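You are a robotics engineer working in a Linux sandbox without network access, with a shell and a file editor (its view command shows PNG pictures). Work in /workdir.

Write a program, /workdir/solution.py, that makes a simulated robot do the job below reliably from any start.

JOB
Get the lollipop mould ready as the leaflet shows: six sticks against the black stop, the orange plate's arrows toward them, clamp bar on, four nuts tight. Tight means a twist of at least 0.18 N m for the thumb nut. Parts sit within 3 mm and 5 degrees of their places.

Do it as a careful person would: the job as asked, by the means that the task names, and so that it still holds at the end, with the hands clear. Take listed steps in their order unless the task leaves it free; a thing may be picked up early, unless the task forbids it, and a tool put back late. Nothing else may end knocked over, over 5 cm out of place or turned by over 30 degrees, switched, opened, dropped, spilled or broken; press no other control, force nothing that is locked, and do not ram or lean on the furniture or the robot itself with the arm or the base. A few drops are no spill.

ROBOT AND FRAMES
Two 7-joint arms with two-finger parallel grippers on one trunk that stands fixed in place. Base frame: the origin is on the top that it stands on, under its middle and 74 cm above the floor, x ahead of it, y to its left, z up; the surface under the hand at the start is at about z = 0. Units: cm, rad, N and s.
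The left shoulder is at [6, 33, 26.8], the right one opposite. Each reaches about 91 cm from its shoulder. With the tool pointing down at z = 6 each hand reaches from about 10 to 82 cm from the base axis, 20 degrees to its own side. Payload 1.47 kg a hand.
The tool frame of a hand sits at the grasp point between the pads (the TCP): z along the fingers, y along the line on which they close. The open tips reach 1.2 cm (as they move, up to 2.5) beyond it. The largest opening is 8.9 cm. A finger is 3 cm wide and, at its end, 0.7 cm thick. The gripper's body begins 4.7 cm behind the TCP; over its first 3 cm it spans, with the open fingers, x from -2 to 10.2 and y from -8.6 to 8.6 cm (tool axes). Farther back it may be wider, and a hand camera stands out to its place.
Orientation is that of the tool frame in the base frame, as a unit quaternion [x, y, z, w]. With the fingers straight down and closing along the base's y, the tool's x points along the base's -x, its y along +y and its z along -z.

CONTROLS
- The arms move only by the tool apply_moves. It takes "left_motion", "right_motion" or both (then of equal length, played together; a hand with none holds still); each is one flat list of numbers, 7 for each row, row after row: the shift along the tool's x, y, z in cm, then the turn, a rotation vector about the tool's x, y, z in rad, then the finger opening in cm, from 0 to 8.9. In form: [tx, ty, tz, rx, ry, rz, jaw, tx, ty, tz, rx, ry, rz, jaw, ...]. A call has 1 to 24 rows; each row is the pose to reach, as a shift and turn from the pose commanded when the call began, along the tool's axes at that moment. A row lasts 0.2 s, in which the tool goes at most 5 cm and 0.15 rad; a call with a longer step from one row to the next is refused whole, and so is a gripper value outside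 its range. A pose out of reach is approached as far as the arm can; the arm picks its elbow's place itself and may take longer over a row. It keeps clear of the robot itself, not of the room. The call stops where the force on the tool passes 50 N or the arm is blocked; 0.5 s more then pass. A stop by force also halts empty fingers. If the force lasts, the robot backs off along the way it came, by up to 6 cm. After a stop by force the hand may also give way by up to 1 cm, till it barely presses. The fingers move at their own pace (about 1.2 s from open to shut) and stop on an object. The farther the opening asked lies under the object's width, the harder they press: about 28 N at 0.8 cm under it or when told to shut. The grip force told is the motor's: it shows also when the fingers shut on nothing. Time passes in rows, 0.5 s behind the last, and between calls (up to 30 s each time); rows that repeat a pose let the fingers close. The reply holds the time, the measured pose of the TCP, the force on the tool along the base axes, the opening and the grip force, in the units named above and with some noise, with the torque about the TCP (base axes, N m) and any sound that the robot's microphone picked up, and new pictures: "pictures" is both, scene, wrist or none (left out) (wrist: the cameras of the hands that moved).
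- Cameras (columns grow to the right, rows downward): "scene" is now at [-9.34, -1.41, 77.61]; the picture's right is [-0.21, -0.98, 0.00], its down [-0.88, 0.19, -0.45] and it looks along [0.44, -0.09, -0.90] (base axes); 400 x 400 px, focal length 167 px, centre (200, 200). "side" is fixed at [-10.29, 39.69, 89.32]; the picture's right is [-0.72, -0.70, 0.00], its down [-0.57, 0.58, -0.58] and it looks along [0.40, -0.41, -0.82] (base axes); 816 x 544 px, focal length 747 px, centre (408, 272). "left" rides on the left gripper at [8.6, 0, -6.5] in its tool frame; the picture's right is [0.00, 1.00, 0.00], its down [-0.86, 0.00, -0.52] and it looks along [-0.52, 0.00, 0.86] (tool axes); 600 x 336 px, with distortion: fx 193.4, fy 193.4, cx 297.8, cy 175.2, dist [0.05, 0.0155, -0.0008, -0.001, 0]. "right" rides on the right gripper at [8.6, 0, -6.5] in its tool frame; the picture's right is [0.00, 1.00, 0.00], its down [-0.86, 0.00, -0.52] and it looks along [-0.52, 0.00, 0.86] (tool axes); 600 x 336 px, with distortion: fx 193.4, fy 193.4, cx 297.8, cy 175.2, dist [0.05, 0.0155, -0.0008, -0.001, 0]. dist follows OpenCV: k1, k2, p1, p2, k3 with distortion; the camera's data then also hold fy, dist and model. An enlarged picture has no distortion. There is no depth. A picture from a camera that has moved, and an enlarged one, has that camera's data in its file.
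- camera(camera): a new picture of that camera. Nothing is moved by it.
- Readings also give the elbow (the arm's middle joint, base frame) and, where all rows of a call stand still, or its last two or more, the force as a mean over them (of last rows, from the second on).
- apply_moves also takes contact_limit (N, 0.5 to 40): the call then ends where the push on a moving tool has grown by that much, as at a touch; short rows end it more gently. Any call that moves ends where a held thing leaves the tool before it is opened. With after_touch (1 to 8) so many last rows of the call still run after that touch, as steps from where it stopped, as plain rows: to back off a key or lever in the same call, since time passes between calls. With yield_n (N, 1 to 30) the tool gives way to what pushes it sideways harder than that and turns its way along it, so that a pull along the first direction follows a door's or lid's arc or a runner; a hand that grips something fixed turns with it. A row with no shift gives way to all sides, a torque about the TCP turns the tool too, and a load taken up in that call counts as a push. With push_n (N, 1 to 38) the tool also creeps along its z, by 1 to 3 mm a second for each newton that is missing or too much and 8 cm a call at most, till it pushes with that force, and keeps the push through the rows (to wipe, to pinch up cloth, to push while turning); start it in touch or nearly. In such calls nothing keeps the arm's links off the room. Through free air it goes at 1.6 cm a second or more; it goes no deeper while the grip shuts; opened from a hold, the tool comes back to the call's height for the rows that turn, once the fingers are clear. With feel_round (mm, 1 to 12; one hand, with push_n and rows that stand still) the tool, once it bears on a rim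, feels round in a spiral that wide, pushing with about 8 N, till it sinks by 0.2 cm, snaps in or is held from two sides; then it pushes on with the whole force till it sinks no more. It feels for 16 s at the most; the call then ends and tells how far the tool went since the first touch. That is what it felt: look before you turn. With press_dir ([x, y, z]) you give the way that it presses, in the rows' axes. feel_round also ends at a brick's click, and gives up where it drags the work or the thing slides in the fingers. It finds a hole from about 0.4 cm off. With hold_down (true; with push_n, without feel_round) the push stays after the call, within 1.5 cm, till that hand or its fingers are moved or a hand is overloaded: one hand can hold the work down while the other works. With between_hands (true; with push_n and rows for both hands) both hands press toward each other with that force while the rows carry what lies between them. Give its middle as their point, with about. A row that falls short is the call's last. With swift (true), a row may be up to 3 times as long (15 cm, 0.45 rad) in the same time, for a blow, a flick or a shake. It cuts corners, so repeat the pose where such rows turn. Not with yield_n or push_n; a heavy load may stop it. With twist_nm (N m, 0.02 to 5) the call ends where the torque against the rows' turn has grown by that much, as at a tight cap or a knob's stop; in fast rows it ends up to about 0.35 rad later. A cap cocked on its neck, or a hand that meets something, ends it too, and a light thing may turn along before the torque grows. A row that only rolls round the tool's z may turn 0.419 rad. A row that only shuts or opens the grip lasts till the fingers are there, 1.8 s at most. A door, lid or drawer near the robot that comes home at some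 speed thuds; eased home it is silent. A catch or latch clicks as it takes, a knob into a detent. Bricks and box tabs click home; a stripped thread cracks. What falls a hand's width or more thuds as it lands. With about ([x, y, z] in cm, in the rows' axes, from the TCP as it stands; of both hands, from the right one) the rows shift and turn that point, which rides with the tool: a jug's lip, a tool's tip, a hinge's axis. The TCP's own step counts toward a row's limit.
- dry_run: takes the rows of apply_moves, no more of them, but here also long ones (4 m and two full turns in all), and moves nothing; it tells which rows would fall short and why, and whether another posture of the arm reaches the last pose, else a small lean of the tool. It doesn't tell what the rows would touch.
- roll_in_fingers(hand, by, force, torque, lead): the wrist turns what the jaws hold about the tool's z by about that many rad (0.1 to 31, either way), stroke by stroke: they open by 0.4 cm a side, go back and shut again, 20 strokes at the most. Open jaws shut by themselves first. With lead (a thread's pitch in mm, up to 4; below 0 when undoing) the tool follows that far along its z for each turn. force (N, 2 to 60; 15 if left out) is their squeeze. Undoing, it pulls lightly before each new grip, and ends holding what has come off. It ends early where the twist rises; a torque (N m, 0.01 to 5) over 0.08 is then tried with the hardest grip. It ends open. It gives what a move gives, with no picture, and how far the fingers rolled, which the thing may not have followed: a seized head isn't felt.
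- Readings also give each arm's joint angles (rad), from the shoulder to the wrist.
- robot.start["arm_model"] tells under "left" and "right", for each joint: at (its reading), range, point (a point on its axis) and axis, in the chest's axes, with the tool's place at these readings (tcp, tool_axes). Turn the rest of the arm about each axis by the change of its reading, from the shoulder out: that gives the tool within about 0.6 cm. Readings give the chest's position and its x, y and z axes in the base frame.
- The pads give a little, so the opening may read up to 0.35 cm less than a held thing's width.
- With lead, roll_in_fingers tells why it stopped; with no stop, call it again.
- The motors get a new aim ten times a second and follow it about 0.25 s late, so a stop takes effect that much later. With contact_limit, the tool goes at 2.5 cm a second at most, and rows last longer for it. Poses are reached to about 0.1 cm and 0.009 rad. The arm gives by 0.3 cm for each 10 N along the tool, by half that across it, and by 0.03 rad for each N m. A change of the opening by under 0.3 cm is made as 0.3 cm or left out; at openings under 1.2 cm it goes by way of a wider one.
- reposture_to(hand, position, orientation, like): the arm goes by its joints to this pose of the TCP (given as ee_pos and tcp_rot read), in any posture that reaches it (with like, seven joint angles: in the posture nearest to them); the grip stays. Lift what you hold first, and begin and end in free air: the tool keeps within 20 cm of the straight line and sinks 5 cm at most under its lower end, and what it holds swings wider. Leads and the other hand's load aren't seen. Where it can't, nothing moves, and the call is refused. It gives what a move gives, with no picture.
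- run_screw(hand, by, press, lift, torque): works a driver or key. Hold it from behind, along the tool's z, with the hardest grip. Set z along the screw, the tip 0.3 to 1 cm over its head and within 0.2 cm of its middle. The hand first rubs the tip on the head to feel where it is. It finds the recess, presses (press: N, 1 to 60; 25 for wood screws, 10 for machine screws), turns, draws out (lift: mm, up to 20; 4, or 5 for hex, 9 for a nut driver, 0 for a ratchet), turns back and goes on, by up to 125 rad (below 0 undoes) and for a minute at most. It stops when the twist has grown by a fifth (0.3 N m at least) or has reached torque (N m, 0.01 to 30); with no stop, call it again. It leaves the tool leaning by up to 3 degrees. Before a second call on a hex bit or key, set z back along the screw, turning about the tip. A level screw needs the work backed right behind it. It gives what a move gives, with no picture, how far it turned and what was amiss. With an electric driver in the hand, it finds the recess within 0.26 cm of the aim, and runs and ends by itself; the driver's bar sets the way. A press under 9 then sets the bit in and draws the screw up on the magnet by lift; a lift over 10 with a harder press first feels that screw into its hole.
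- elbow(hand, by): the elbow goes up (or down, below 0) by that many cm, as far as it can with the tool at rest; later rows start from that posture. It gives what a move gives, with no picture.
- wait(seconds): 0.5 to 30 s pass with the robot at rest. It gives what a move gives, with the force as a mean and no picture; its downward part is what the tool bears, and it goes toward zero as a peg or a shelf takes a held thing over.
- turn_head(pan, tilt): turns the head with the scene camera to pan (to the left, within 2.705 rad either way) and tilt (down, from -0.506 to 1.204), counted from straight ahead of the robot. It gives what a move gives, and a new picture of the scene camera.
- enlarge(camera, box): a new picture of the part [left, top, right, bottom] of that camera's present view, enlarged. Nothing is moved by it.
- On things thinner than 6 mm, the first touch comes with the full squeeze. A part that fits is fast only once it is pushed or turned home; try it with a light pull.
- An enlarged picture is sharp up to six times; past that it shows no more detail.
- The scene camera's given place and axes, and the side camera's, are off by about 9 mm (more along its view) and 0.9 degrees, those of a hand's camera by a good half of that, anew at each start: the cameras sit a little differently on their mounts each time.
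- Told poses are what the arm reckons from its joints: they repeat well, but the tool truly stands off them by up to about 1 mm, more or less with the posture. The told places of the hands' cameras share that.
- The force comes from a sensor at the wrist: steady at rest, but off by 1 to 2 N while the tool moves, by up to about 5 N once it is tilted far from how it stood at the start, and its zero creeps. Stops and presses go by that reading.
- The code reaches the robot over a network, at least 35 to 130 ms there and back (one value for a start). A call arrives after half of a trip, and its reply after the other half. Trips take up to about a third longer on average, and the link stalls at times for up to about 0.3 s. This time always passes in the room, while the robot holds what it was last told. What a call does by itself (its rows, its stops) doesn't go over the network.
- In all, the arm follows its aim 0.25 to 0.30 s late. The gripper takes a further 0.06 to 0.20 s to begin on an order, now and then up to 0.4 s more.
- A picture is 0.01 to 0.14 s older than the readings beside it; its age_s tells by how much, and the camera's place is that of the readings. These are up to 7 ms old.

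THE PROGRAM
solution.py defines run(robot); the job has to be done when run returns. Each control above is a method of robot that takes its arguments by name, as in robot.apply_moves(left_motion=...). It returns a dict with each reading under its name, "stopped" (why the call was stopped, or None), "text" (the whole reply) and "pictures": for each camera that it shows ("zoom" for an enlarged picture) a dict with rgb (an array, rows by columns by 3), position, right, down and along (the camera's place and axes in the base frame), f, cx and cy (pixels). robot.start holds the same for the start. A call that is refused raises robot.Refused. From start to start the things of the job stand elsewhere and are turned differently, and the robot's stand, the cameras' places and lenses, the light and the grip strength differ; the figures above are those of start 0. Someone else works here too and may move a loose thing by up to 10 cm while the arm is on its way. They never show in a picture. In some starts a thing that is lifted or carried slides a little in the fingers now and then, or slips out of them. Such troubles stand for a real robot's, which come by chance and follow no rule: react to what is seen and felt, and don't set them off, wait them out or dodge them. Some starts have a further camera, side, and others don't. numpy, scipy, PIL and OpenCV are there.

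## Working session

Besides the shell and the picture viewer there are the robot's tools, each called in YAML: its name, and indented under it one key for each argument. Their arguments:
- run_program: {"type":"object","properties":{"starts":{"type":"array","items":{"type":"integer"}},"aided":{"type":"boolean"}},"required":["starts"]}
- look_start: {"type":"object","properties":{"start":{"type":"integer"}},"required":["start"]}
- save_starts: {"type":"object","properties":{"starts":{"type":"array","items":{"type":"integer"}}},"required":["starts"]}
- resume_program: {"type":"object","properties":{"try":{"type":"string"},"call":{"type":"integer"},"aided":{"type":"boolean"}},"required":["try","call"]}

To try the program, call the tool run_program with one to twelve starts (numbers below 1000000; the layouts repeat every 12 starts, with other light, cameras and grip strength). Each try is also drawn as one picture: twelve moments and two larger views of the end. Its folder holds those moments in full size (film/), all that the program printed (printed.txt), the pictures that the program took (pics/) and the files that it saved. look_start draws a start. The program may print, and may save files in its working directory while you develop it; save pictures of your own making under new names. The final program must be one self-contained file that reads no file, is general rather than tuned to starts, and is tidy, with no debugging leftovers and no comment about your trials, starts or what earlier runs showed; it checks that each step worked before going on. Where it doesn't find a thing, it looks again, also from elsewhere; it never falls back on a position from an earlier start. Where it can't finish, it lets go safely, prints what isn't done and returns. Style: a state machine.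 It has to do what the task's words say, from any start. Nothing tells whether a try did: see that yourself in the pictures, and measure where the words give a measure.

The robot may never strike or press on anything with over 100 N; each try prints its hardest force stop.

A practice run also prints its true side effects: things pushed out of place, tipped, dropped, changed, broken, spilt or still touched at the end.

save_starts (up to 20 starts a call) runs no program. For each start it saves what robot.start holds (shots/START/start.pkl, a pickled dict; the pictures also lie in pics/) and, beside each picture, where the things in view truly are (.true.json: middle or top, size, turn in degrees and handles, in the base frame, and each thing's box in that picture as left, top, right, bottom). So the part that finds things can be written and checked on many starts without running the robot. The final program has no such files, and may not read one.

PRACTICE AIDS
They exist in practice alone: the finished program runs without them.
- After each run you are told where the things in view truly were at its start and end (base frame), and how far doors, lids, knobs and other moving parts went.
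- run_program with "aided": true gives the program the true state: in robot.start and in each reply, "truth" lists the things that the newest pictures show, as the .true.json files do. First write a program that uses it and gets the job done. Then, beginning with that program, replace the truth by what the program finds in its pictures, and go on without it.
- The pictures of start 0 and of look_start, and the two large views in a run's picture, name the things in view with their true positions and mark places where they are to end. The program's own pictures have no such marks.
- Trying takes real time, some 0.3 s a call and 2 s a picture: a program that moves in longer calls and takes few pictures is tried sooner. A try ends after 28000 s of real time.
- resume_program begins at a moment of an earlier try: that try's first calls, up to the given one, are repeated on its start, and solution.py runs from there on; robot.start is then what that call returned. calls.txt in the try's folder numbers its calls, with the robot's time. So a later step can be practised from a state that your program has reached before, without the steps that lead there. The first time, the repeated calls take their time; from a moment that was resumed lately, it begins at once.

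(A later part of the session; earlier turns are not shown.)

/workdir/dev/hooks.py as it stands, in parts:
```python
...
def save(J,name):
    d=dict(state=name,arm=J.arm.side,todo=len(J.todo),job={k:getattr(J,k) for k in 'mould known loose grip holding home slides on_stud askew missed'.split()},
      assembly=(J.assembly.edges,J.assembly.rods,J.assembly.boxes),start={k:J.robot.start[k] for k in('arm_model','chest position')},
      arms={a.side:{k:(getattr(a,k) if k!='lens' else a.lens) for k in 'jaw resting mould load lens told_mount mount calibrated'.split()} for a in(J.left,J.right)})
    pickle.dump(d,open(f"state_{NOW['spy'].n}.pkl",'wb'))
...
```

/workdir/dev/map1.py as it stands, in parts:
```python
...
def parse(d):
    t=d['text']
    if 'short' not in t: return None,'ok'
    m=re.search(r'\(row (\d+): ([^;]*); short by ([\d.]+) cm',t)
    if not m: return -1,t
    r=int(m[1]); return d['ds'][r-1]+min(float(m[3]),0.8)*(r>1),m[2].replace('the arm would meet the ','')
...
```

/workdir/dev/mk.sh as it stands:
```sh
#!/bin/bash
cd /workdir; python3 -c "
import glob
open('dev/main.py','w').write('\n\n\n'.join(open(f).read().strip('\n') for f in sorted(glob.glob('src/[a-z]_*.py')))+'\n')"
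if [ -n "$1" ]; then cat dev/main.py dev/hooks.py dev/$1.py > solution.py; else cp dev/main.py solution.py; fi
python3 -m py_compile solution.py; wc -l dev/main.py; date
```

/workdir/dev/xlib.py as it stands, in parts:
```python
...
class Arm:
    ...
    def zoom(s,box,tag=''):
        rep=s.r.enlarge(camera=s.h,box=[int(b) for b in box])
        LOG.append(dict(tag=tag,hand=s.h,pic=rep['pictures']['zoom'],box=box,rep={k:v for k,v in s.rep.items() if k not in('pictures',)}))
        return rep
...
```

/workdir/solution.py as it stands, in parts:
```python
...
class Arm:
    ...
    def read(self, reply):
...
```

```bash
cd /workdir && python3 -c "
from PIL import Image
import glob
fs=sorted(glob.glob('runs/002_start0/pics/*zoom.png'))[:9]
ims=[Image.open(f).convert('RGB') for f in fs]
W=500;H=340
M=Image.new('RGB',(W*3,H*3))
for i,im in enumerate(ims):
    im.thumbnail((W,H)); M.paste(im,((i%3)*W,(i//3)*H))
M.save('/tmp/leaf.png'); print(fs)"
```

```text
['runs/002_start0/pics/003_zoom.png', 'runs/002_start0/pics/004_zoom.png', 'runs/002_start0/pics/005_zoom.png', 'runs/002_start0/pics/006_zoom.png', 'runs/002_start0/pics/009_zoom.png', 'runs/002_start0/pics/012_zoom.png', 'runs/002_start0/pics/013_zoom.png', 'runs/002_start0/pics/014_zoom.png', 'runs/002_start0/pics/017_zoom.png']
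```

View /tmp/leaf.png

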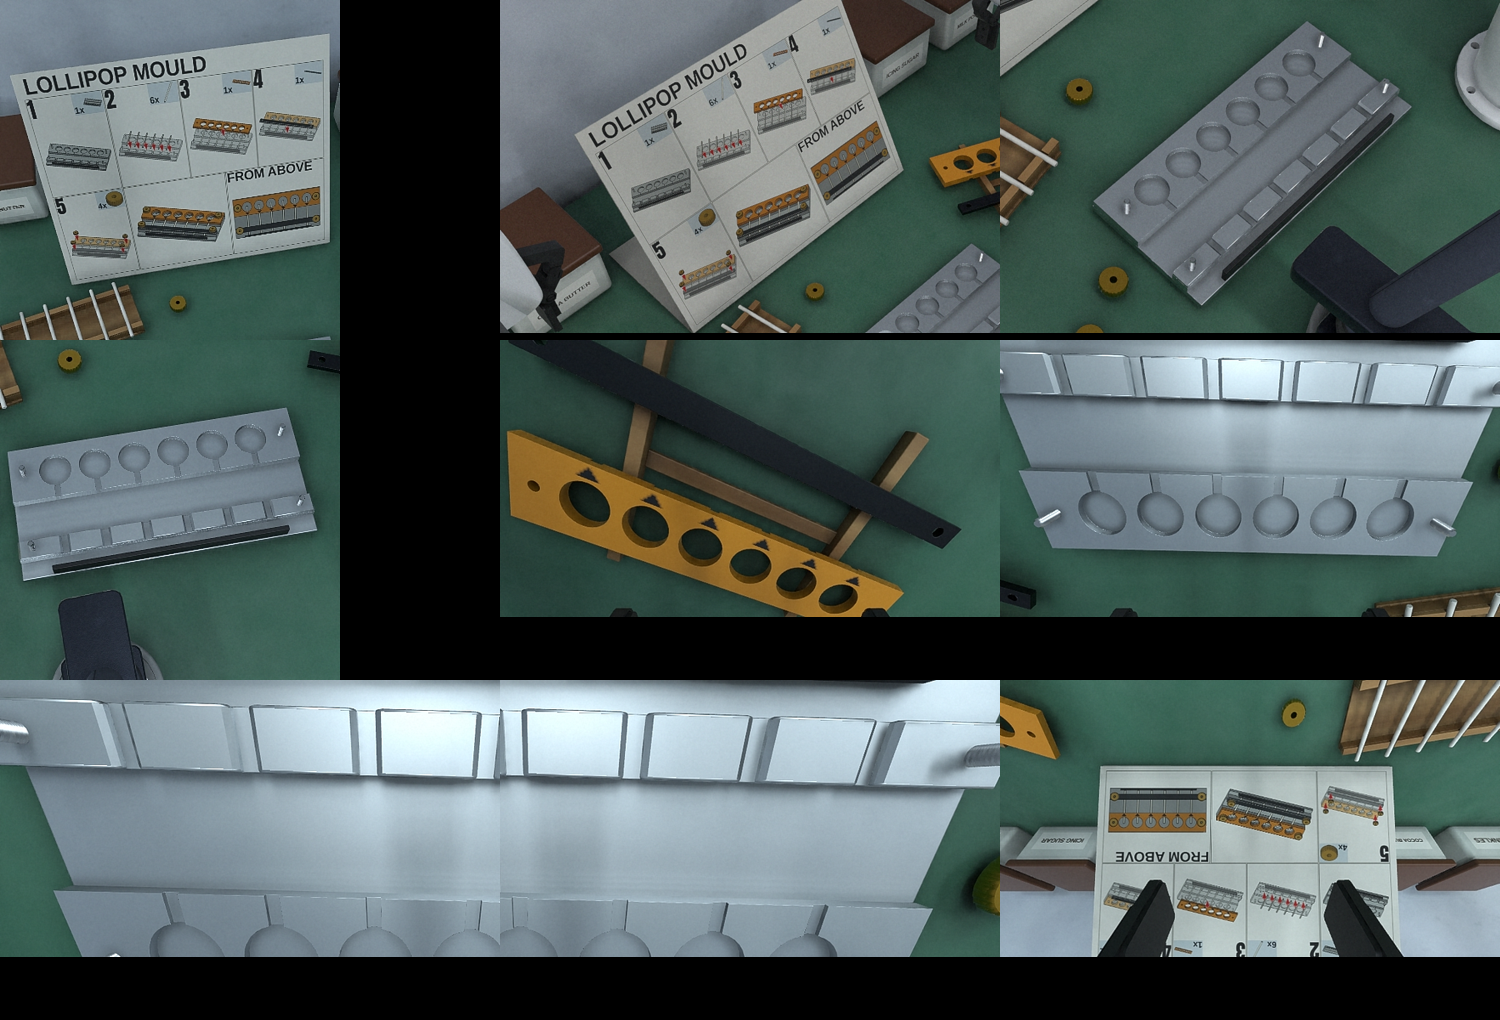

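```bash
cd /workdir && grep -n -B6 -A6 "^STUDS" src/d_parts.py
```

```text
1-# --------------------------------------------------------------------------------------- parts
2-# Every part has its long axis along y and its origin in the middle of its underside; a stick's
3-# origin lies on its axis.  In the mould's frame x runs from the black stop to the cavities.
4-
5-SLOTS = 4.0 * (np.arange(6) - 2.5)
6:STUDS = [(3.9, 13.1), (-3.9, -13.1), (3.9, -13.1), (-3.9, 13.1)]
7-STUD_TOP = 3.9
8-STOP_FACE = -5.9
9-BLOCK_WIDTH = 5.6
10-THREAD_PITCH = 0.1
11-
12-
```

```bash
cd /workdir && python3 - <<'E'
p='src/d_parts.py'
s=open(p).read()
s=s.replace("STUDS = [(3.9, 13.1), (-3.9, -13.1), (3.9, -13.1), (-3.9, 13.1)]",
"# In the order of their nuts: a part that turns along with a nut at +y swings toward the stop.\nSTUDS = [(-3.9, 13.1), (3.9, 13.1), (-3.9, -13.1), (3.9, -13.1)]")
open(p,'w').write(s)
E
dev/mk.sh && diff solution.py solution_v046.py; python3 -c "import ast;ast.parse(open('solution.py').read())"
```

```text
1872 dev/main.py
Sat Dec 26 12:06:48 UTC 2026
583,584c583
< # In the order of their nuts: a part that turns along with a nut at +y swings toward the stop.
< STUDS = [(-3.9, 13.1), (3.9, 13.1), (-3.9, -13.1), (3.9, -13.1)]
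---
> STUDS = [(3.9, 13.1), (-3.9, -13.1), (3.9, -13.1), (-3.9, 13.1)]
```

run_program:
  starts: [213,211]

```text
start 213: the program ran to its end; ended at 1102 s after 716 calls; force stops 0; side effects: none; picture: runs/047_start213/film.png
truly, at the start (base frame, cm): lollipop mould base middle [23.3, -8.5, 2.0], turned -82.0 degrees; lollipop stick middle [38.3, 22.6, 1.9], turned -62.0 degrees; lollipop stick middle [40.0, 19.4, 1.9], turned -62.0 degrees; lollipop stick middle [41.7, 16.3, 1.9], turned -62.0 degrees; lollipop stick middle [43.4, 13.1, 1.9], turned -62.0 degrees; lollipop stick middle [45.0, 9.9, 1.9], turned -62.0 degrees; lollipop stick middle [46.7, 6.7, 1.9], turned -62.0 degrees; mould top plate middle [28.1, -45.3, 1.9], turned -67.0 degrees; clamp bar middle [20.7, -48.5, 1.8], turned -67.0 degrees; thumb nut middle [20.9, 28.6, 0.8], turned -85.0 degrees; thumb nut middle [24.5, 18.0, 0.8], turned -94.0 degrees; thumb nut middle [17.5, 16.0, 0.8], turned -62.0 degrees; thumb nut middle [24.8, 10.4, 0.8], turned -84.0 degrees; mould leaflet middle [65.5, -8.5, 13.3], turned -96.0 degrees; stick rest middle [42.5, 14.6, 1.1], turned -62.0 degrees; cocoa butter tub middle [68.5, 23.5, 4.8], turned -90.0 degrees
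truly, at the end (base frame, cm): lollipop mould base middle [23.2, -8.4, 2.0], turned -83.0 degrees; lollipop stick middle [20.9, 1.3, 2.0], turned -83.0 degrees; lollipop stick middle [23.4, -18.5, 2.0], turned -83.0 degrees; lollipop stick middle [22.9, -14.5, 2.0], turned -83.0 degrees; lollipop stick middle [22.4, -10.6, 2.0], turned -83.0 degrees; lollipop stick middle [21.9, -6.6, 2.0], turned -83.0 degrees; lollipop stick middle [21.4, -2.7, 2.0], turned -83.0 degrees; mould top plate middle [26.9, -7.9, 2.5], turned -83.0 degrees; clamp bar middle [19.2, -8.9, 2.6], turned 97.0 degrees; thumb nut middle [20.8, -22.0, 3.7], turned -138.0 degrees; thumb nut middle [25.2, 5.0, 3.7], turned -173.0 degrees; thumb nut middle [28.6, -21.0, 3.7], turned -46.0 degrees; thumb nut middle [17.5, 4.0, 3.7], turned -156.0 degrees; plate rest middle [24.4, -46.9, 0.7], turned -67.0 degrees; blue plug middle [30.7, 88.5, 0.6], turned -90.0 degrees; milk powder tub middle [68.5, -62.0, 4.8], turned -90.0 degrees
nut 3: the fingers did not get hold of it
The mould is ready.

start 211: the program ran to its end; ended at 1092 s after 733 calls; force stops 0; side effects: none; picture: runs/047_start211/film.png
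truly, at the start (base frame, cm): lollipop mould base middle [25.3, -9.9, 2.0], turned -83.0 degrees; lollipop stick middle [37.6, 29.6, 1.9], turned -82.0 degrees; lollipop stick middle [38.1, 26.1, 1.9], turned -82.0 degrees; lollipop stick middle [38.6, 22.5, 1.9], turned -82.0 degrees; lollipop stick middle [39.1, 18.9, 1.9], turned -82.0 degrees; lollipop stick middle [39.6, 15.4, 1.9], turned -82.0 degrees; lollipop stick middle [40.2, 11.8, 1.9], turned -82.0 degrees; mould top plate middle [28.8, -45.7, 1.9], turned -66.0 degrees; clamp bar middle [21.5, -49.0, 1.8], turned -66.0 degrees; thumb nut middle [21.1, 32.1, 0.8], turned -63.0 degrees; thumb nut middle [23.3, 23.8, 0.8], turned -66.0 degrees; thumb nut middle [20.3, 14.7, 0.8], turned -99.0 degrees; thumb nut middle [22.0, 9.7, 0.8], turned -69.0 degrees; mould leaflet middle [61.9, -10.2, 13.3], turned -93.0 degrees; stick rest middle [38.9, 20.7, 1.1], turned -82.0 degrees; cocoa butter tub middle [68.5, 23.5, 4.8], turned -90.0 degrees
truly, at the end (base frame, cm): lollipop mould base middle [25.3, -9.9, 2.0], turned -83.0 degrees; lollipop stick middle [22.9, -0.1, 2.0], turned -83.0 degrees; lollipop stick middle [23.4, -4.0, 2.0], turned -83.0 degrees; lollipop stick middle [23.9, -8.0, 2.0], turned -83.0 degrees; lollipop stick middle [24.5, -12.0, 2.0], turned -83.0 degrees; lollipop stick middle [25.0, -15.9, 2.0], turned -83.0 degrees; lollipop stick middle [25.5, -20.0, 2.0], turned -82.0 degrees; mould top plate middle [29.0, -9.4, 2.5], turned -83.0 degrees; clamp bar middle [21.3, -10.4, 2.6], turned 97.0 degrees; thumb nut middle [22.9, -23.4, 3.7], turned -129.0 degrees; thumb nut middle [27.3, 3.6, 3.7], turned -87.0 degrees; thumb nut middle [30.6, -22.4, 3.7], turned -96.0 degrees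; thumb nut middle [19.5, 2.6, 3.7], turned -109.0 degrees; plate rest middle [25.2, -47.4, 0.7], turned -66.0 degrees; blue plug middle [30.6, 88.5, 0.6], turned -90.0 degrees; milk powder tub middle [68.5, -62.0, 4.8], turned -90.0 degrees
stick 5: it slipped out of the fingers
nut 2: the fingers did not get hold of it
The mould is ready.
```

```bash
cd /workdir && cat > dev/gaps.py <<'E'
import numpy as np
def rep(tag, mould, sticks, plate, bar, nuts):
    nuts=np.array(nuts,float); c=(nuts.mean(0)*4+np.array(mould))/5
    P=nuts-nuts.mean(0); w,v=np.linalg.eigh(P.T@P); ey=v[:,1]; ex=v[:,0]
    if ex@(np.array(plate)-c)<0: ex=-ex
    ey=np.array([-ex[1],ex[0]]); R=np.array([ex,ey])
    S=np.array(sorted([R@(np.array(s)-c) for s in sticks],key=lambda p:p[1]))
    print(tag,'gap mm',np.round(10*(S[:,0]+0.9),1),'side mm',np.round(10*(S[:,1]-4*(np.arange(6)-2.5)),1),
          'plate',np.round(10*(R@(np.array(plate)-c)-(3.9,0)),1),'bar',np.round(10*(R@(np.array(bar)-c)-(-3.9,0)),1))
E
python3 - <<'E'
import sys; sys.path.insert(0,'/workdir/dev')
from gaps import rep
rep(213,(23.2,-8.4),[(20.9,1.3),(23.4,-18.5),(22.9,-14.5),(22.4,-10.6),(21.9,-6.6),(21.4,-2.7)],(26.9,-7.9),(19.2,-8.9),[(20.8,-22.0),(25.2,5.0),(28.6,-21.0),(17.5,4.0)])
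rep(211,(25.3,-9.9),[(22.9,-0.1),(23.4,-4.0),(23.9,-8.0),(24.5,-12.0),(25.0,-15.9),(25.5,-20.0)],(29.0,-9.4),(21.3,-10.4),[(22.9,-23.4),(27.3,3.6),(30.6,-22.4),(19.5,2.6)])
E
```

```text
213 gap mm [-0.4 -0.3 -0.3 -0.1 -0.1  0.1] side mm [ 0.2  0.5 -0.2  0.1 -0.6 -0.2] plate [-0.2  0.8] bar [0.2 0.8]
211 gap mm [-0.1  0.1  0.2 -0.7 -0.5 -0.5] side mm [-0.7  0.6 -0.   0.4  0.7  0. ] plate [0.1 0. ] bar [ 0.5 -0.1]
```

View /workdir/runs/047_start213/film.png

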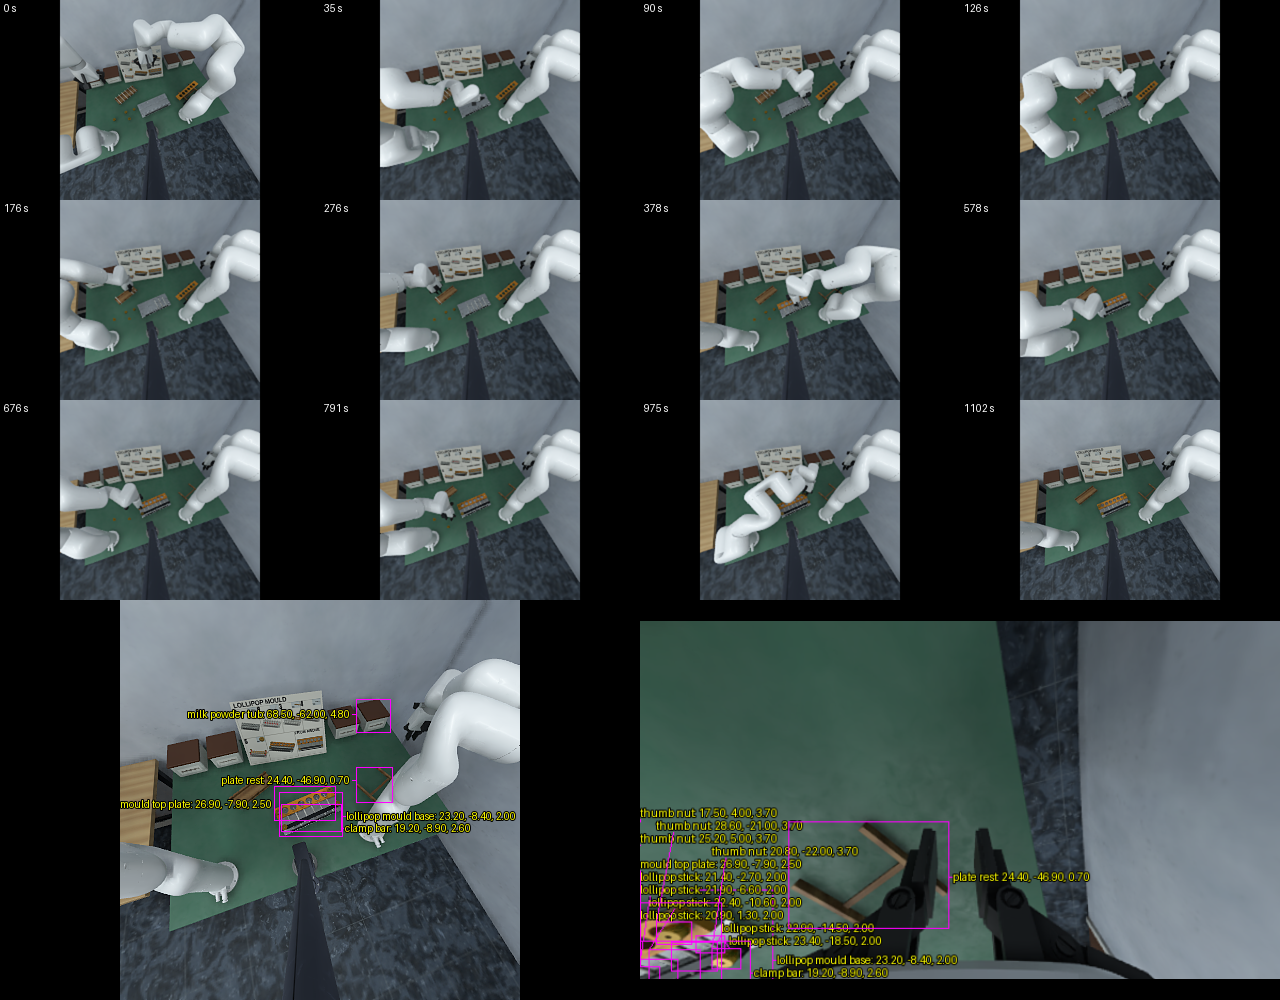

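run_program:
  starts: [216,217,218,219,220,221,222,223,224,225,226,227]

```text
start 216: the program ran to its end; ended at 1035 s after 671 calls; force stops 0; side effects: none; picture: runs/048_start216/film.png
truly, at the start (base frame, cm): lollipop mould base middle [18.7, -8.5, 2.0], turned -91.0 degrees; lollipop stick middle [32.4, 24.1, 1.9], turned -80.0 degrees; lollipop stick middle [33.0, 20.5, 1.9], turned -80.0 degrees; lollipop stick middle [33.7, 17.0, 1.9], turned -80.0 degrees; lollipop stick middle [34.3, 13.5, 1.9], turned -80.0 degrees; lollipop stick middle [34.9, 9.9, 1.9], turned -80.0 degrees; lollipop stick middle [35.6, 6.4, 1.9], turned -80.0 degrees; mould top plate middle [31.6, -43.6, 1.9], turned -114.0 degrees; clamp bar middle [24.3, -40.3, 1.8], turned -114.0 degrees; thumb nut middle [30.4, 30.5, 0.8], turned -100.0 degrees; thumb nut middle [16.9, 14.9, 0.8], turned -102.0 degrees; thumb nut middle [19.2, 9.8, 0.8], turned -81.0 degrees; thumb nut middle [35.3, -2.0, 0.8], turned -116.0 degrees; mould leaflet middle [52.0, -7.2, 13.3], turned -90.0 degrees; stick rest middle [34.0, 15.2, 1.1], turned -80.0 degrees; cocoa butter tub middle [63.5, 23.5, 4.8], turned -90.0 degrees
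truly, at the end (base frame, cm): lollipop mould base middle [19.8, -8.2, 2.0], turned -85.0 degrees; lollipop stick middle [18.9, -10.3, 2.0], turned -85.0 degrees; lollipop stick middle [19.5, -18.3, 2.0], turned -85.0 degrees; lollipop stick middle [19.2, -14.3, 2.0], turned -85.0 degrees; lollipop stick middle [18.5, -6.3, 2.0], turned -85.0 degrees; lollipop stick middle [17.9, 1.7, 2.0], turned -85.0 degrees; lollipop stick middle [18.2, -2.3, 2.0], turned -85.0 degrees; mould top plate middle [23.5, -7.9, 2.5], turned -85.0 degrees; clamp bar middle [15.7, -8.5, 2.6], turned -85.0 degrees; thumb nut middle [22.4, 5.2, 3.7], turned 164.0 degrees; thumb nut middle [24.6, -20.9, 3.7], turned -166.0 degrees; thumb nut middle [16.8, -21.6, 3.7], turned -149.0 degrees; thumb nut middle [14.6, 4.5, 3.7], turned -170.0 degrees; milk powder tub middle [63.5, -62.0, 4.8], turned -90.0 degrees; plate rest middle [27.9, -42.0, 0.7], turned -114.0 degrees; blue plug middle [25.7, 88.5, 0.6], turned -90.0 degrees
The mould is ready.

start 217: the program ran to its end; ended at 1008 s after 666 calls; force stops 0; side effects: none; picture: runs/048_start217/film.png
truly, at the start (base frame, cm): lollipop mould base middle [18.7, -3.6, 2.0], turned -100.0 degrees; lollipop stick middle [34.6, 24.9, 1.9], turned -89.0 degrees; lollipop stick middle [34.7, 21.3, 1.9], turned -89.0 degrees; lollipop stick middle [34.7, 17.7, 1.9], turned -89.0 degrees; lollipop stick middle [34.8, 14.1, 1.9], turned -89.0 degrees; lollipop stick middle [34.8, 10.5, 1.9], turned -89.0 degrees; lollipop stick middle [34.9, 6.9, 1.9], turned -89.0 degrees; mould top plate middle [29.8, -41.0, 1.9], turned -108.0 degrees; clamp bar middle [22.2, -38.5, 1.8], turned -108.0 degrees; thumb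 nut middle [14.8, 25.9, 0.8], turned -57.0 degrees; thumb nut middle [29.8, 30.9, 0.8], turned -88.0 degrees; thumb nut middle [25.6, 24.6, 0.8], turned -109.0 degrees; thumb nut middle [23.6, 16.7, 0.8], turned -103.0 degrees; mould leaflet middle [60.7, -4.7, 13.3], turned -85.0 degrees; stick rest middle [34.8, 15.9, 1.1], turned -89.0 degrees; cocoa butter tub middle [63.5, 28.5, 4.8], turned -90.0 degrees
truly, at the end (base frame, cm): lollipop mould base middle [18.8, -3.6, 2.0], turned -101.0 degrees; lollipop stick middle [16.7, -9.3, 2.0], turned -100.0 degrees; lollipop stick middle [19.6, 6.5, 2.0], turned -101.0 degrees; lollipop stick middle [18.8, 2.5, 2.0], turned -101.0 degrees; lollipop stick middle [18.1, -1.4, 2.0], turned -100.0 degrees; lollipop stick middle [17.4, -5.4, 2.0], turned -100.0 degrees; lollipop stick middle [16.0, -13.2, 2.0], turned -100.0 degrees; mould top plate middle [22.4, -4.2, 2.5], turned -101.0 degrees; clamp bar middle [14.8, -2.8, 2.6], turned 80.0 degrees; thumb nut middle [20.0, -17.1, 3.7], turned -170.0 degrees; thumb nut middle [24.8, 8.6, 3.7], turned -164.0 degrees; thumb nut middle [12.4, -15.7, 3.7], turned -179.0 degrees; thumb nut middle [17.2, 10.1, 3.7], turned -117.0 degrees; milk powder tub middle [63.5, -57.0, 4.8], turned -90.0 degrees; plate rest middle [26.0, -39.7, 0.7], turned -108.0 degrees; sprinkles tub middle [63.5, 47.0, 4.8], turned -90.0 degrees
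stick 6: it does not sit right
The mould is ready.

start 218: the program ran to its end; ended at 1119 s after 761 calls; force stops 0; side effects: none; picture: runs/048_start218/film.png
truly, at the start (base frame, cm): lollipop mould base middle [20.2, -4.6, 2.0], turned -99.0 degrees; lollipop stick middle [33.5, 34.6, 1.9], turned -66.0 degrees; lollipop stick middle [35.0, 31.3, 1.9], turned -66.0 degrees; lollipop stick middle [36.4, 27.9, 1.9], turned -66.0 degrees; lollipop stick middle [37.8, 24.6, 1.9], turned -66.0 degrees; lollipop stick middle [39.3, 21.3, 1.9], turned -66.0 degrees; lollipop stick middle [40.7, 18.0, 1.9], turned -66.0 degrees; mould top plate middle [26.8, -40.6, 1.9], turned -96.0 degrees; clamp bar middle [18.8, -39.8, 1.8], turned -96.0 degrees; thumb nut middle [22.5, 35.5, 0.8], turned -94.0 degrees; thumb nut middle [25.0, 26.0, 0.8], turned -106.0 degrees; thumb nut middle [15.7, 15.8, 0.8], turned -50.0 degrees; thumb nut middle [26.0, 17.5, 0.8], turned -89.0 degrees; mould leaflet middle [60.3, -3.2, 13.3], turned -95.0 degrees; stick rest middle [37.1, 26.2, 1.1], turned -66.0 degrees; sprinkles tub middle [63.5, 47.0, 4.8], turned -90.0 degrees
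truly, at the end (base frame, cm): lollipop mould base middle [20.2, -4.6, 2.0], turned -99.0 degrees; lollipop stick middle [20.2, 1.5, 2.0], turned -99.0 degrees; lollipop stick middle [20.8, 5.4, 2.0], turned -99.0 degrees; lollipop stick middle [18.9, -6.4, 2.0], turned -99.0 degrees; lollipop stick middle [17.6, -14.4, 2.0], turned -99.0 degrees; lollipop stick middle [18.2, -10.4, 2.0], turned -99.0 degrees; lollipop stick middle [19.5, -2.5, 2.0], turned -99.0 degrees; mould top plate middle [24.0, -5.2, 2.5], turned -99.0 degrees; clamp bar middle [16.2, -4.1, 2.6], turned 81.0 degrees; thumb nut middle [21.9, -18.1, 3.7], turned -167.0 degrees; thumb nut middle [25.9, 7.8, 3.7], turned 149.0 degrees; thumb nut middle [14.2, -16.9, 3.7], turned -133.0 degrees; thumb nut middle [18.2, 9.0, 3.7], turned 175.0 degrees; milk powder tub middle [63.5, -57.0, 4.8], turned -90.0 degrees; sprinkles tub middle [63.5, 47.0, 4.8], turned -90.0 degrees; plate rest middle [22.8, -40.2, 0.7], turned -96.0 degrees
stick 3: the left hand did not arrive: stopped in row 6 (left hand): the held thing left the tool; the commanded pose is now the measured one
stick 4: the fingers did not get hold of it
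nut 2: the left hand did not arrive: stopped in row 8 (left hand): the held thing left the tool; the commanded pose is now the measured one
The mould is ready.

start 219: the program ran to its end; ended at 1046 s after 708 calls; force stops 0; side effects: none; picture: runs/048_start219/film.png
truly, at the start (base frame, cm): lollipop mould base middle [14.6, -11.2, 2.0], turned -92.0 degrees; lollipop stick middle [33.9, 24.5, 1.9], turned -98.0 degrees; lollipop stick middle [33.3, 21.0, 1.9], turned -98.0 degrees; lollipop stick middle [32.8, 17.4, 1.9], turned -98.0 degrees; lollipop stick middle [32.3, 13.8, 1.9], turned -98.0 degrees; lollipop stick middle [31.8, 10.3, 1.9], turned -98.0 degrees; lollipop stick middle [31.3, 6.7, 1.9], turned -98.0 degrees; mould top plate middle [31.3, -45.1, 1.9], turned -82.0 degrees; clamp bar middle [23.4, -46.3, 1.8], turned -82.0 degrees; thumb nut middle [22.8, 28.1, 0.8], turned -113.0 degrees; thumb nut middle [6.0, 11.8, 0.8], turned -51.0 degrees; thumb nut middle [14.7, 9.2, 0.8], turned -101.0 degrees; thumb nut middle [21.6, 9.3, 0.8], turned -98.0 degrees; mould leaflet middle [50.2, -9.5, 13.3], turned -90.0 degrees; sprinkles tub middle [58.5, 42.0, 4.8], turned -90.0 degrees; cocoa butter tub middle [58.5, 23.5, 4.8], turned -90.0 degrees
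truly, at the end (base frame, cm): lollipop mould base middle [18.1, -9.4, 2.0], turned -78.0 degrees; lollipop stick middle [15.0, 0.2, 2.0], turned -78.0 degrees; lollipop stick middle [19.1, -19.4, 2.0], turned -78.0 degrees; lollipop stick middle [18.2, -15.4, 2.0], turned -78.0 degrees; lollipop stick middle [17.4, -11.6, 2.0], turned -78.0 degrees; lollipop stick middle [16.6, -7.7, 2.0], turned -78.0 degrees; lollipop stick middle [15.8, -3.7, 2.0], turned -78.0 degrees; mould top plate middle [21.7, -8.6, 2.5], turned -78.0 degrees; clamp bar middle [14.0, -10.2, 2.6], turned 102.0 degrees; thumb nut middle [24.4, -21.4, 3.7], turned 124.0 degrees; thumb nut middle [16.8, -23.0, 3.7], turned -58.0 degrees; thumb nut middle [19.0, 4.2, 3.7], turned -130.0 degrees; thumb nut middle [11.4, 2.6, 3.7], turned -142.0 degrees; milk powder tub middle [58.5, -62.0, 4.8], turned -90.0 degrees; plate rest middle [27.3, -45.7, 0.7], turned -82.0 degrees; icing sugar tub middle [58.5, -43.5, 4.8], turned -90.0 degrees
The mould is ready.

start 220: the program ran to its end; ended at 1062 s after 719 calls; force stops 0; side effects: none; picture: runs/048_start220/film.png
truly, at the start (base frame, cm): lollipop mould base middle [19.2, -13.4, 2.0], turned -92.0 degrees; lollipop stick middle [33.6, 25.3, 1.9], turned -79.0 degrees; lollipop stick middle [34.3, 21.8, 1.9], turned -79.0 degrees; lollipop stick middle [35.0, 18.2, 1.9], turned -79.0 degrees; lollipop stick middle [35.7, 14.7, 1.9], turned -79.0 degrees; lollipop stick middle [36.3, 11.2, 1.9], turned -79.0 degrees; lollipop stick middle [37.0, 7.6, 1.9], turned -79.0 degrees; mould top plate middle [30.7, -51.8, 1.9], turned -102.0 degrees; clamp bar middle [22.9, -50.2, 1.8], turned -102.0 degrees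; thumb nut middle [17.9, 25.0, 0.8], turned -103.0 degrees; thumb nut middle [14.8, 12.9, 0.8], turned -93.0 degrees; thumb nut middle [20.2, 14.3, 0.8], turned -62.0 degrees; thumb nut middle [36.0, -6.7, 0.8], turned -59.0 degrees; mould leaflet middle [55.5, -14.9, 13.3], turned -88.0 degrees; stick rest middle [35.3, 16.4, 1.1], turned -79.0 degrees; cocoa butter tub middle [63.5, 18.5, 4.8], turned -90.0 degrees
truly, at the end (base frame, cm): lollipop mould base middle [21.2, -12.2, 2.0], turned -79.0 degrees; lollipop stick middle [18.2, -2.6, 2.0], turned -79.0 degrees; lollipop stick middle [22.1, -22.2, 2.0], turned -78.0 degrees; lollipop stick middle [18.9, -6.5, 2.0], turned -79.0 degrees; lollipop stick middle [19.7, -10.4, 2.0], turned -79.0 degrees; lollipop stick middle [20.5, -14.4, 2.0], turned -79.0 degrees; lollipop stick middle [21.3, -18.3, 2.0], turned -79.0 degrees; mould top plate middle [24.9, -11.5, 2.5], turned -79.0 degrees; clamp bar middle [17.2, -12.9, 2.6], turned 101.0 degrees; thumb nut middle [27.4, -24.3, 3.7], turned -130.0 degrees; thumb nut middle [19.8, -25.8, 3.7], turned -108.0 degrees; thumb nut middle [22.3, 1.4, 3.7], turned -89.0 degrees; thumb nut middle [14.6, -0.2, 3.7], turned -104.0 degrees; plate rest middle [26.8, -51.0, 0.7], turned -102.0 degrees; milk powder tub middle [63.5, -67.0, 4.8], turned -90.0 degrees; icing sugar tub middle [63.5, -48.5, 4.8], turned -90.0 degrees
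The mould is ready.

start 221: the program ran to its end; ended at 1032 s after 678 calls; force stops 0; side effects: none; picture: runs/048_start221/film.png
truly, at the start (base frame, cm): lollipop mould base middle [15.8, -3.9, 2.0], turned -85.0 degrees; lollipop stick middle [32.7, 27.2, 1.9], turned -95.0 degrees; lollipop stick middle [32.3, 23.6, 1.9], turned -95.0 degrees; lollipop stick middle [32.0, 20.0, 1.9], turned -95.0 degrees; lollipop stick middle [31.7, 16.4, 1.9], turned -95.0 degrees; lollipop stick middle [31.4, 12.9, 1.9], turned -95.0 degrees; lollipop stick middle [31.1, 9.3, 1.9], turned -95.0 degrees; mould top plate middle [30.1, -38.1, 1.9], turned -79.0 degrees; clamp bar middle [22.2, -39.6, 1.8], turned -79.0 degrees; thumb nut middle [29.3, 33.9, 0.8], turned -98.0 degrees; thumb nut middle [6.6, 14.8, 0.8], turned -87.0 degrees; thumb nut middle [12.5, 15.6, 0.8], turned -117.0 degrees; thumb nut middle [21.8, 18.6, 0.8], turned -94.0 degrees; mould leaflet middle [51.9, -6.2, 13.3], turned -87.0 degrees; sprinkles tub middle [58.5, 47.0, 4.8], turned -90.0 degrees; cocoa butter tub middle [58.5, 28.5, 4.8], turned -90.0 degrees
truly, at the end (base frame, cm): lollipop mould base middle [15.8, -4.0, 2.0], turned -84.0 degrees; lollipop stick middle [14.0, 5.9, 2.0], turned -85.0 degrees; lollipop stick middle [15.7, -14.1, 2.0], turned 96.0 degrees; lollipop stick middle [15.3, -10.0, 2.0], turned -85.0 degrees; lollipop stick middle [14.9, -6.0, 2.0], turned -84.0 degrees; lollipop stick middle [14.6, -2.0, 2.0], turned -84.0 degrees; lollipop stick middle [14.3, 1.9, 2.0], turned -85.0 degrees; mould top plate middle [19.5, -3.6, 2.5], turned -84.0 degrees; clamp bar middle [11.7, -4.3, 2.6], turned 95.0 degrees; thumb nut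 middle [10.4, 8.7, 3.7], turned 144.0 degrees; thumb nut middle [20.8, -16.6, 3.7], turned -134.0 degrees; thumb nut middle [13.0, -17.4, 3.7], turned -108.0 degrees; thumb nut middle [18.2, 9.4, 3.7], turned -141.0 degrees; milk powder tub middle [58.5, -57.0, 4.8], turned -90.0 degrees; sprinkles tub middle [58.5, 47.0, 4.8], turned -90.0 degrees; plate rest middle [26.2, -38.9, 0.7], turned -79.0 degrees
The mould is ready.

start 222: the program ran to its end; ended at 1225 s after 820 calls; force stops 0; side effects: none; picture: runs/048_start222/film.png
truly, at the start (base frame, cm): lollipop mould base middle [26.2, -8.7, 2.0], turned -85.0 degrees; lollipop stick middle [33.5, 28.1, 1.9], turned -90.0 degrees; lollipop stick middle [33.5, 24.5, 1.9], turned -90.0 degrees; lollipop stick middle [33.5, 20.9, 1.9], turned -90.0 degrees; lollipop stick middle [33.5, 17.3, 1.9], turned -90.0 degrees; lollipop stick middle [33.5, 13.7, 1.9], turned -90.0 degrees; lollipop stick middle [33.5, 10.1, 1.9], turned -90.0 degrees; mould top plate middle [27.4, -41.4, 1.9], turned -85.0 degrees; clamp bar middle [19.4, -42.1, 1.8], turned -85.0 degrees; thumb nut middle [13.0, 24.0, 0.8], turned -103.0 degrees; thumb nut middle [14.6, 17.3, 0.8], turned -93.0 degrees; thumb nut middle [14.6, 11.6, 0.8], turned -82.0 degrees; thumb nut middle [25.2, 12.9, 0.8], turned -116.0 degrees; mould leaflet middle [55.1, -9.4, 13.3], turned -74.0 degrees; stick rest middle [33.5, 19.0, 1.1], turned -90.0 degrees; cocoa butter tub middle [63.5, 23.5, 4.8], turned -90.0 degrees
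truly, at the end (base frame, cm): lollipop mould base middle [26.3, -8.7, 2.0], turned -84.0 degrees; lollipop stick middle [24.6, -2.8, 2.0], turned -84.0 degrees; lollipop stick middle [24.2, 1.2, 2.0], turned -84.0 degrees; lollipop stick middle [26.1, -18.7, 2.0], turned -84.0 degrees; lollipop stick middle [25.8, -14.7, 2.0], turned -84.0 degrees; lollipop stick middle [25.4, -10.7, 2.0], turned -85.0 degrees; lollipop stick middle [25.0, -6.8, 2.0], turned -84.0 degrees; mould top plate middle [30.0, -8.2, 2.5], turned -84.0 degrees; clamp bar middle [22.2, -9.0, 2.6], turned -84.0 degrees; thumb nut middle [23.4, -22.1, 3.7], turned -128.0 degrees; thumb nut middle [31.2, -21.3, 3.7], turned -21.0 degrees; thumb nut middle [20.9, 4.0, 3.7], turned -92.0 degrees; thumb nut middle [28.7, 4.7, 3.7], turned -138.0 degrees; milk powder tub middle [63.5, -62.0, 4.8], turned -90.0 degrees; blue plug middle [25.7, 88.5, 0.6], turned -90.0 degrees; plate rest middle [23.4, -41.8, 0.7], turned -85.0 degrees
nut 3: it slipped out of the fingers
nut 3: it has moved in the fingers
nut 3: it has moved in the fingers
The mould is ready.

start 223: the program ran to its end; ended at 1115 s after 733 calls; force stops 0; side effects: none; picture: runs/048_start223/film.png
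truly, at the start (base frame, cm): lollipop mould base middle [25.3, -9.9, 2.0], turned -83.0 degrees; lollipop stick middle [37.6, 29.6, 1.9], turned -82.0 degrees; lollipop stick middle [38.1, 26.1, 1.9], turned -82.0 degrees; lollipop stick middle [38.6, 22.5, 1.9], turned -82.0 degrees; lollipop stick middle [39.1, 18.9, 1.9], turned -82.0 degrees; lollipop stick middle [39.6, 15.4, 1.9], turned -82.0 degrees; lollipop stick middle [40.2, 11.8, 1.9], turned -82.0 degrees; mould top plate middle [28.8, -45.7, 1.9], turned -66.0 degrees; clamp bar middle [21.5, -49.0, 1.8], turned -66.0 degrees; thumb nut middle [21.1, 32.1, 0.8], turned -63.0 degrees; thumb nut middle [23.3, 23.8, 0.8], turned -66.0 degrees; thumb nut middle [20.3, 14.7, 0.8], turned -99.0 degrees; thumb nut middle [22.0, 9.7, 0.8], turned -69.0 degrees; mould leaflet middle [61.9, -10.2, 13.3], turned -93.0 degrees; sprinkles tub middle [68.5, 42.0, 4.8], turned -90.0 degrees; cocoa butter tub middle [68.5, 23.5, 4.8], turned -90.0 degrees
truly, at the end (base frame, cm): lollipop mould base middle [25.4, -9.9, 2.0], turned -82.0 degrees; lollipop stick middle [22.9, -0.1, 2.0], turned -82.0 degrees; lollipop stick middle [24.0, -8.0, 2.0], turned -82.0 degrees; lollipop stick middle [23.5, -4.1, 2.0], turned -82.0 degrees; lollipop stick middle [24.6, -12.1, 2.0], turned -82.0 degrees; lollipop stick middle [25.1, -16.0, 2.0], turned -82.0 degrees; lollipop stick middle [25.7, -20.0, 2.0], turned -82.0 degrees; mould top plate middle [29.1, -9.4, 2.5], turned -82.0 degrees; clamp bar middle [21.4, -10.4, 2.6], turned 98.0 degrees; thumb nut middle [30.8, -22.4, 3.7], turned -108.0 degrees; thumb nut middle [23.1, -23.4, 3.7], turned -121.0 degrees; thumb nut middle [27.2, 3.6, 3.7], turned -99.0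 degrees; thumb nut middle [19.5, 2.5, 3.7], turned -106.0 degrees; plate rest middle [25.2, -47.4, 0.7], turned -66.0 degrees; milk powder tub middle [68.5, -62.0, 4.8], turned -90.0 degrees; icing sugar tub middle [68.5, -43.5, 4.8], turned -90.0 degrees
stick 4: it slipped out of the fingers
stick 4: it has moved in the fingers
orange plate: the right hand did not arrive: stopped (right hand): the held thing left the tool; the commanded pose is now the measured one
The mould is ready.

start 224: the program ran to its end; ended at 969 s after 644 calls; force stops 0; side effects: none; picture: runs/048_start224/film.png
truly, at the start (base frame, cm): lollipop mould base middle [25.6, -6.0, 2.0], turned -100.0 degrees; lollipop stick middle [32.8, 32.1, 1.9], turned -85.0 degrees; lollipop stick middle [33.1, 28.5, 1.9], turned -85.0 degrees; lollipop stick middle [33.4, 24.9, 1.9], turned -85.0 degrees; lollipop stick middle [33.8, 21.3, 1.9], turned -85.0 degrees; lollipop stick middle [34.1, 17.7, 1.9], turned -85.0 degrees; lollipop stick middle [34.4, 14.1, 1.9], turned -85.0 degrees; mould top plate middle [34.1, -41.4, 1.9], turned -103.0 degrees; clamp bar middle [26.3, -39.5, 1.8], turned -103.0 degrees; thumb nut middle [12.7, 24.6, 0.8], turned -109.0 degrees; thumb nut middle [21.2, 29.1, 0.8], turned -104.0 degrees; thumb nut middle [12.7, 13.5, 0.8], turned -100.0 degrees; thumb nut middle [24.7, 15.7, 0.8], turned -99.0 degrees; mould leaflet middle [52.1, -2.5, 13.3], turned -92.0 degrees; sprinkles tub middle [63.5, 47.0, 4.8], turned -90.0 degrees; stick rest middle [33.6, 23.0, 1.1], turned -85.0 degrees
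truly, at the end (base frame, cm): lollipop mould base middle [25.6, -6.0, 2.0], turned -100.0 degrees; lollipop stick middle [25.6, 0.1, 2.0], turned -100.0 degrees; lollipop stick middle [26.3, 4.1, 2.0], turned -100.0 degrees; lollipop stick middle [22.7, -15.7, 2.0], turned -100.0 degrees; lollipop stick middle [23.4, -11.7, 2.0], turned -100.0 degrees; lollipop stick middle [24.2, -7.8, 2.0], turned -100.0 degrees; lollipop stick middle [24.9, -3.9, 2.0], turned -100.0 degrees; mould top plate middle [29.3, -6.6, 2.5], turned -100.0 degrees; clamp bar middle [21.6, -5.2, 2.6], turned -100.0 degrees; thumb nut middle [26.9, -19.5, 3.7], turned -112.0 degrees; thumb nut middle [19.2, -18.1, 3.7], turned -156.0 degrees; thumb nut middle [31.6, 6.2, 3.7], turned -101.0 degrees; thumb nut middle [23.9, 7.6, 3.7], turned -167.0 degrees; milk powder tub middle [63.5, -57.0, 4.8], turned -90.0 degrees; plate rest middle [30.2, -40.5, 0.7], turned -103.0 degrees; sprinkles tub middle [63.5, 47.0, 4.8], turned -90.0 degrees
The mould is ready.

start 225: the program ran to its end; ended at 997 s after 664 calls; force stops 0; side effects: none; picture: runs/048_start225/film.png
truly, at the start (base frame, cm): lollipop mould base middle [23.3, -8.5, 2.0], turned -82.0 degrees; lollipop stick middle [38.3, 22.6, 1.9], turned -62.0 degrees; lollipop stick middle [40.0, 19.4, 1.9], turned -62.0 degrees; lollipop stick middle [41.7, 16.3, 1.9], turned -62.0 degrees; lollipop stick middle [43.4, 13.1, 1.9], turned -62.0 degrees; lollipop stick middle [45.0, 9.9, 1.9], turned -62.0 degrees; lollipop stick middle [46.7, 6.7, 1.9], turned -62.0 degrees; mould top plate middle [28.1, -45.3, 1.9], turned -67.0 degrees; clamp bar middle [20.7, -48.5, 1.8], turned -67.0 degrees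; thumb nut middle [20.9, 28.6, 0.8], turned -85.0 degrees; thumb nut middle [24.5, 18.0, 0.8], turned -94.0 degrees; thumb nut middle [17.5, 16.0, 0.8], turned -62.0 degrees; thumb nut middle [24.8, 10.4, 0.8], turned -84.0 degrees; mould leaflet middle [65.5, -8.5, 13.3], turned -96.0 degrees; stick rest middle [42.5, 14.6, 1.1], turned -62.0 degrees; cocoa butter tub middle [68.5, 23.5, 4.8], turned -90.0 degrees
truly, at the end (base frame, cm): lollipop mould base middle [23.3, -8.5, 2.0], turned -82.0 degrees; lollipop stick middle [20.9, 1.3, 2.0], turned -82.0 degrees; lollipop stick middle [23.6, -18.6, 2.0], turned -82.0 degrees; lollipop stick middle [23.0, -14.5, 2.0], turned -82.0 degrees; lollipop stick middle [22.5, -10.7, 2.0], turned -82.0 degrees; lollipop stick middle [22.0, -6.7, 2.0], turned -82.0 degrees; lollipop stick middle [21.4, -2.7, 2.0], turned -82.0 degrees; mould top plate middle [27.0, -8.0, 2.5], turned -82.0 degrees; clamp bar middle [19.3, -9.0, 2.6], turned -82.0 degrees; thumb nut middle [28.7, -21.0, 3.7], turned -133.0 degrees; thumb nut middle [17.5, 4.0, 3.7], turned -148.0 degrees; thumb nut middle [21.0, -22.0, 3.7], turned -143.0 degrees; thumb nut middle [25.2, 5.0, 3.7], turned -118.0 degrees; plate rest middle [24.4, -46.9, 0.7], turned -67.0 degrees; blue plug middle [30.7, 88.5, 0.6], turned -90.0 degrees; milk powder tub middle [68.5, -62.0, 4.8], turned -90.0 degrees
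The mould is ready.

start 226: the program ran to its end; ended at 1116 s after 701 calls; force stops 0; side effects: none; picture: runs/048_start226/film.png
truly, at the start (base frame, cm): lollipop mould base middle [20.1, 14.7, 2.0], turned -96.0 degrees; lollipop stick middle [35.8, 55.6, 1.9], turned -94.0 degrees; lollipop stick middle [35.5, 52.0, 1.9], turned -94.0 degrees; lollipop stick middle [35.3, 48.4, 1.9], turned -94.0 degrees; lollipop stick middle [35.0, 44.9, 1.9], turned -94.0 degrees; lollipop stick middle [34.7, 41.3, 1.9], turned -94.0 degrees; lollipop stick middle [34.5, 37.7, 1.9], turned -94.0 degrees; mould top plate middle [22.0, -18.9, 1.9], turned -91.0 degrees; clamp bar middle [14.0, -18.9, 1.8], turned -91.0 degrees; thumb nut middle [19.0, 48.4, 0.8], turned -73.0 degrees; thumb nut middle [16.7, 35.5, 0.8], turned -68.0 degrees; thumb nut middle [18.9, 42.1, 0.8], turned -109.0 degrees; thumb nut middle [31.7, 25.3, 0.8], turned -88.0 degrees; mould leaflet middle [52.8, 18.1, 13.3], turned -92.0 degrees; stick rest middle [35.1, 46.6, 1.1], turned -94.0 degrees; cocoa butter tub middle [63.5, 48.5, 4.8], turned -90.0 degrees
truly, at the end (base frame, cm): lollipop mould base middle [19.9, 12.4, 2.0], turned -108.0 degrees; lollipop stick middle [20.7, 18.4, 2.0], turned 72.0 degrees; lollipop stick middle [19.5, 14.6, 2.0], turned 72.0 degrees; lollipop stick middle [18.2, 10.8, 2.0], turned 72.0 degrees; lollipop stick middle [17.0, 7.0, 2.0], turned -108.0 degrees; lollipop stick middle [15.7, 3.2, 2.0], turned -108.0 degrees; lollipop stick middle [21.9, 22.2, 2.0], turned 72.0 degrees; mould top plate middle [23.5, 11.2, 2.5], turned -108.0 degrees; clamp bar middle [16.0, 13.6, 2.6], turned 72.0 degrees; thumb nut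 middle [20.0, 26.1, 3.7], turned -134.0 degrees; thumb nut middle [19.3, -1.2, 3.7], turned -122.0 degrees; thumb nut middle [11.9, 1.2, 3.7], turned 128.0 degrees; thumb nut middle [27.4, 23.7, 3.7], turned -145.0 degrees; stick rest middle [35.1, 46.6, 1.1], turned -94.0 degrees; sprinkles tub middle [63.5, 67.0, 4.8], turned -90.0 degrees; cocoa butter tub middle [63.5, 48.5, 4.8], turned -90.0 degrees
nut 4: the left hand cannot get down to it
The mould is ready.

start 227: the program ran to its end; ended at 1051 s after 692 calls; force stops 0; side effects: none; picture: runs/048_start227/film.png
truly, at the start (base frame, cm): lollipop mould base middle [25.6, -10.1, 2.0], turned -81.0 degrees; lollipop stick middle [42.0, 15.6, 1.9], turned -78.0 degrees; lollipop stick middle [42.7, 12.1, 1.9], turned -78.0 degrees; lollipop stick middle [43.4, 8.6, 1.9], turned -78.0 degrees; lollipop stick middle [44.2, 5.1, 1.9], turned -78.0 degrees; lollipop stick middle [44.9, 1.5, 1.9], turned -78.0 degrees; lollipop stick middle [45.7, -2.0, 1.9], turned -78.0 degrees; mould top plate middle [43.1, -44.7, 1.9], turned -111.0 degrees; clamp bar middle [35.6, -41.9, 1.8], turned -111.0 degrees; thumb nut middle [16.9, 29.6, 0.8], turned -85.0 degrees; thumb nut middle [35.9, 22.2, 0.8], turned -52.0 degrees; thumb nut middle [24.7, 13.5, 0.8], turned -102.0 degrees; thumb nut middle [33.1, 10.7, 0.8], turned -89.0 degrees; stick rest middle [43.8, 6.8, 1.1], turned -78.0 degrees; mould leaflet middle [63.9, -6.9, 13.3], turned -89.0 degrees; cocoa butter tub middle [68.5, 23.5, 4.8], turned -90.0 degrees
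truly, at the end (base frame, cm): lollipop mould base middle [25.5, -10.1, 2.0], turned -80.0 degrees; lollipop stick middle [24.1, -8.3, 2.0], turned -80.0 degrees; lollipop stick middle [24.8, -12.2, 2.0], turned -80.0 degrees; lollipop stick middle [25.4, -16.1, 2.0], turned -80.0 degrees; lollipop stick middle [26.1, -20.1, 2.0], turned -80.0 degrees; lollipop stick middle [23.4, -4.3, 2.0], turned -80.0 degrees; lollipop stick middle [22.8, -0.4, 2.0], turned -80.0 degrees; mould top plate middle [29.2, -9.4, 2.5], turned -80.0 degrees; clamp bar middle [21.5, -10.7, 2.6], turned -80.0 degrees; thumb nut middle [31.4, -22.3, 3.7], turned 178.0 degrees; thumb nut middle [23.7, -23.7, 3.7], turned -130.0 degrees; thumb nut middle [27.0, 3.5, 3.7], turned -135.0 degrees; thumb nut middle [19.3, 2.2, 3.7], turned -140.0 degrees; plate rest middle [39.3, -43.3, 0.7], turned -111.0 degrees; milk powder tub middle [68.5, -62.0, 4.8], turned -90.0 degrees; icing sugar tub middle [68.5, -43.5, 4.8], turned -90.0 degrees
The mould is ready.
```

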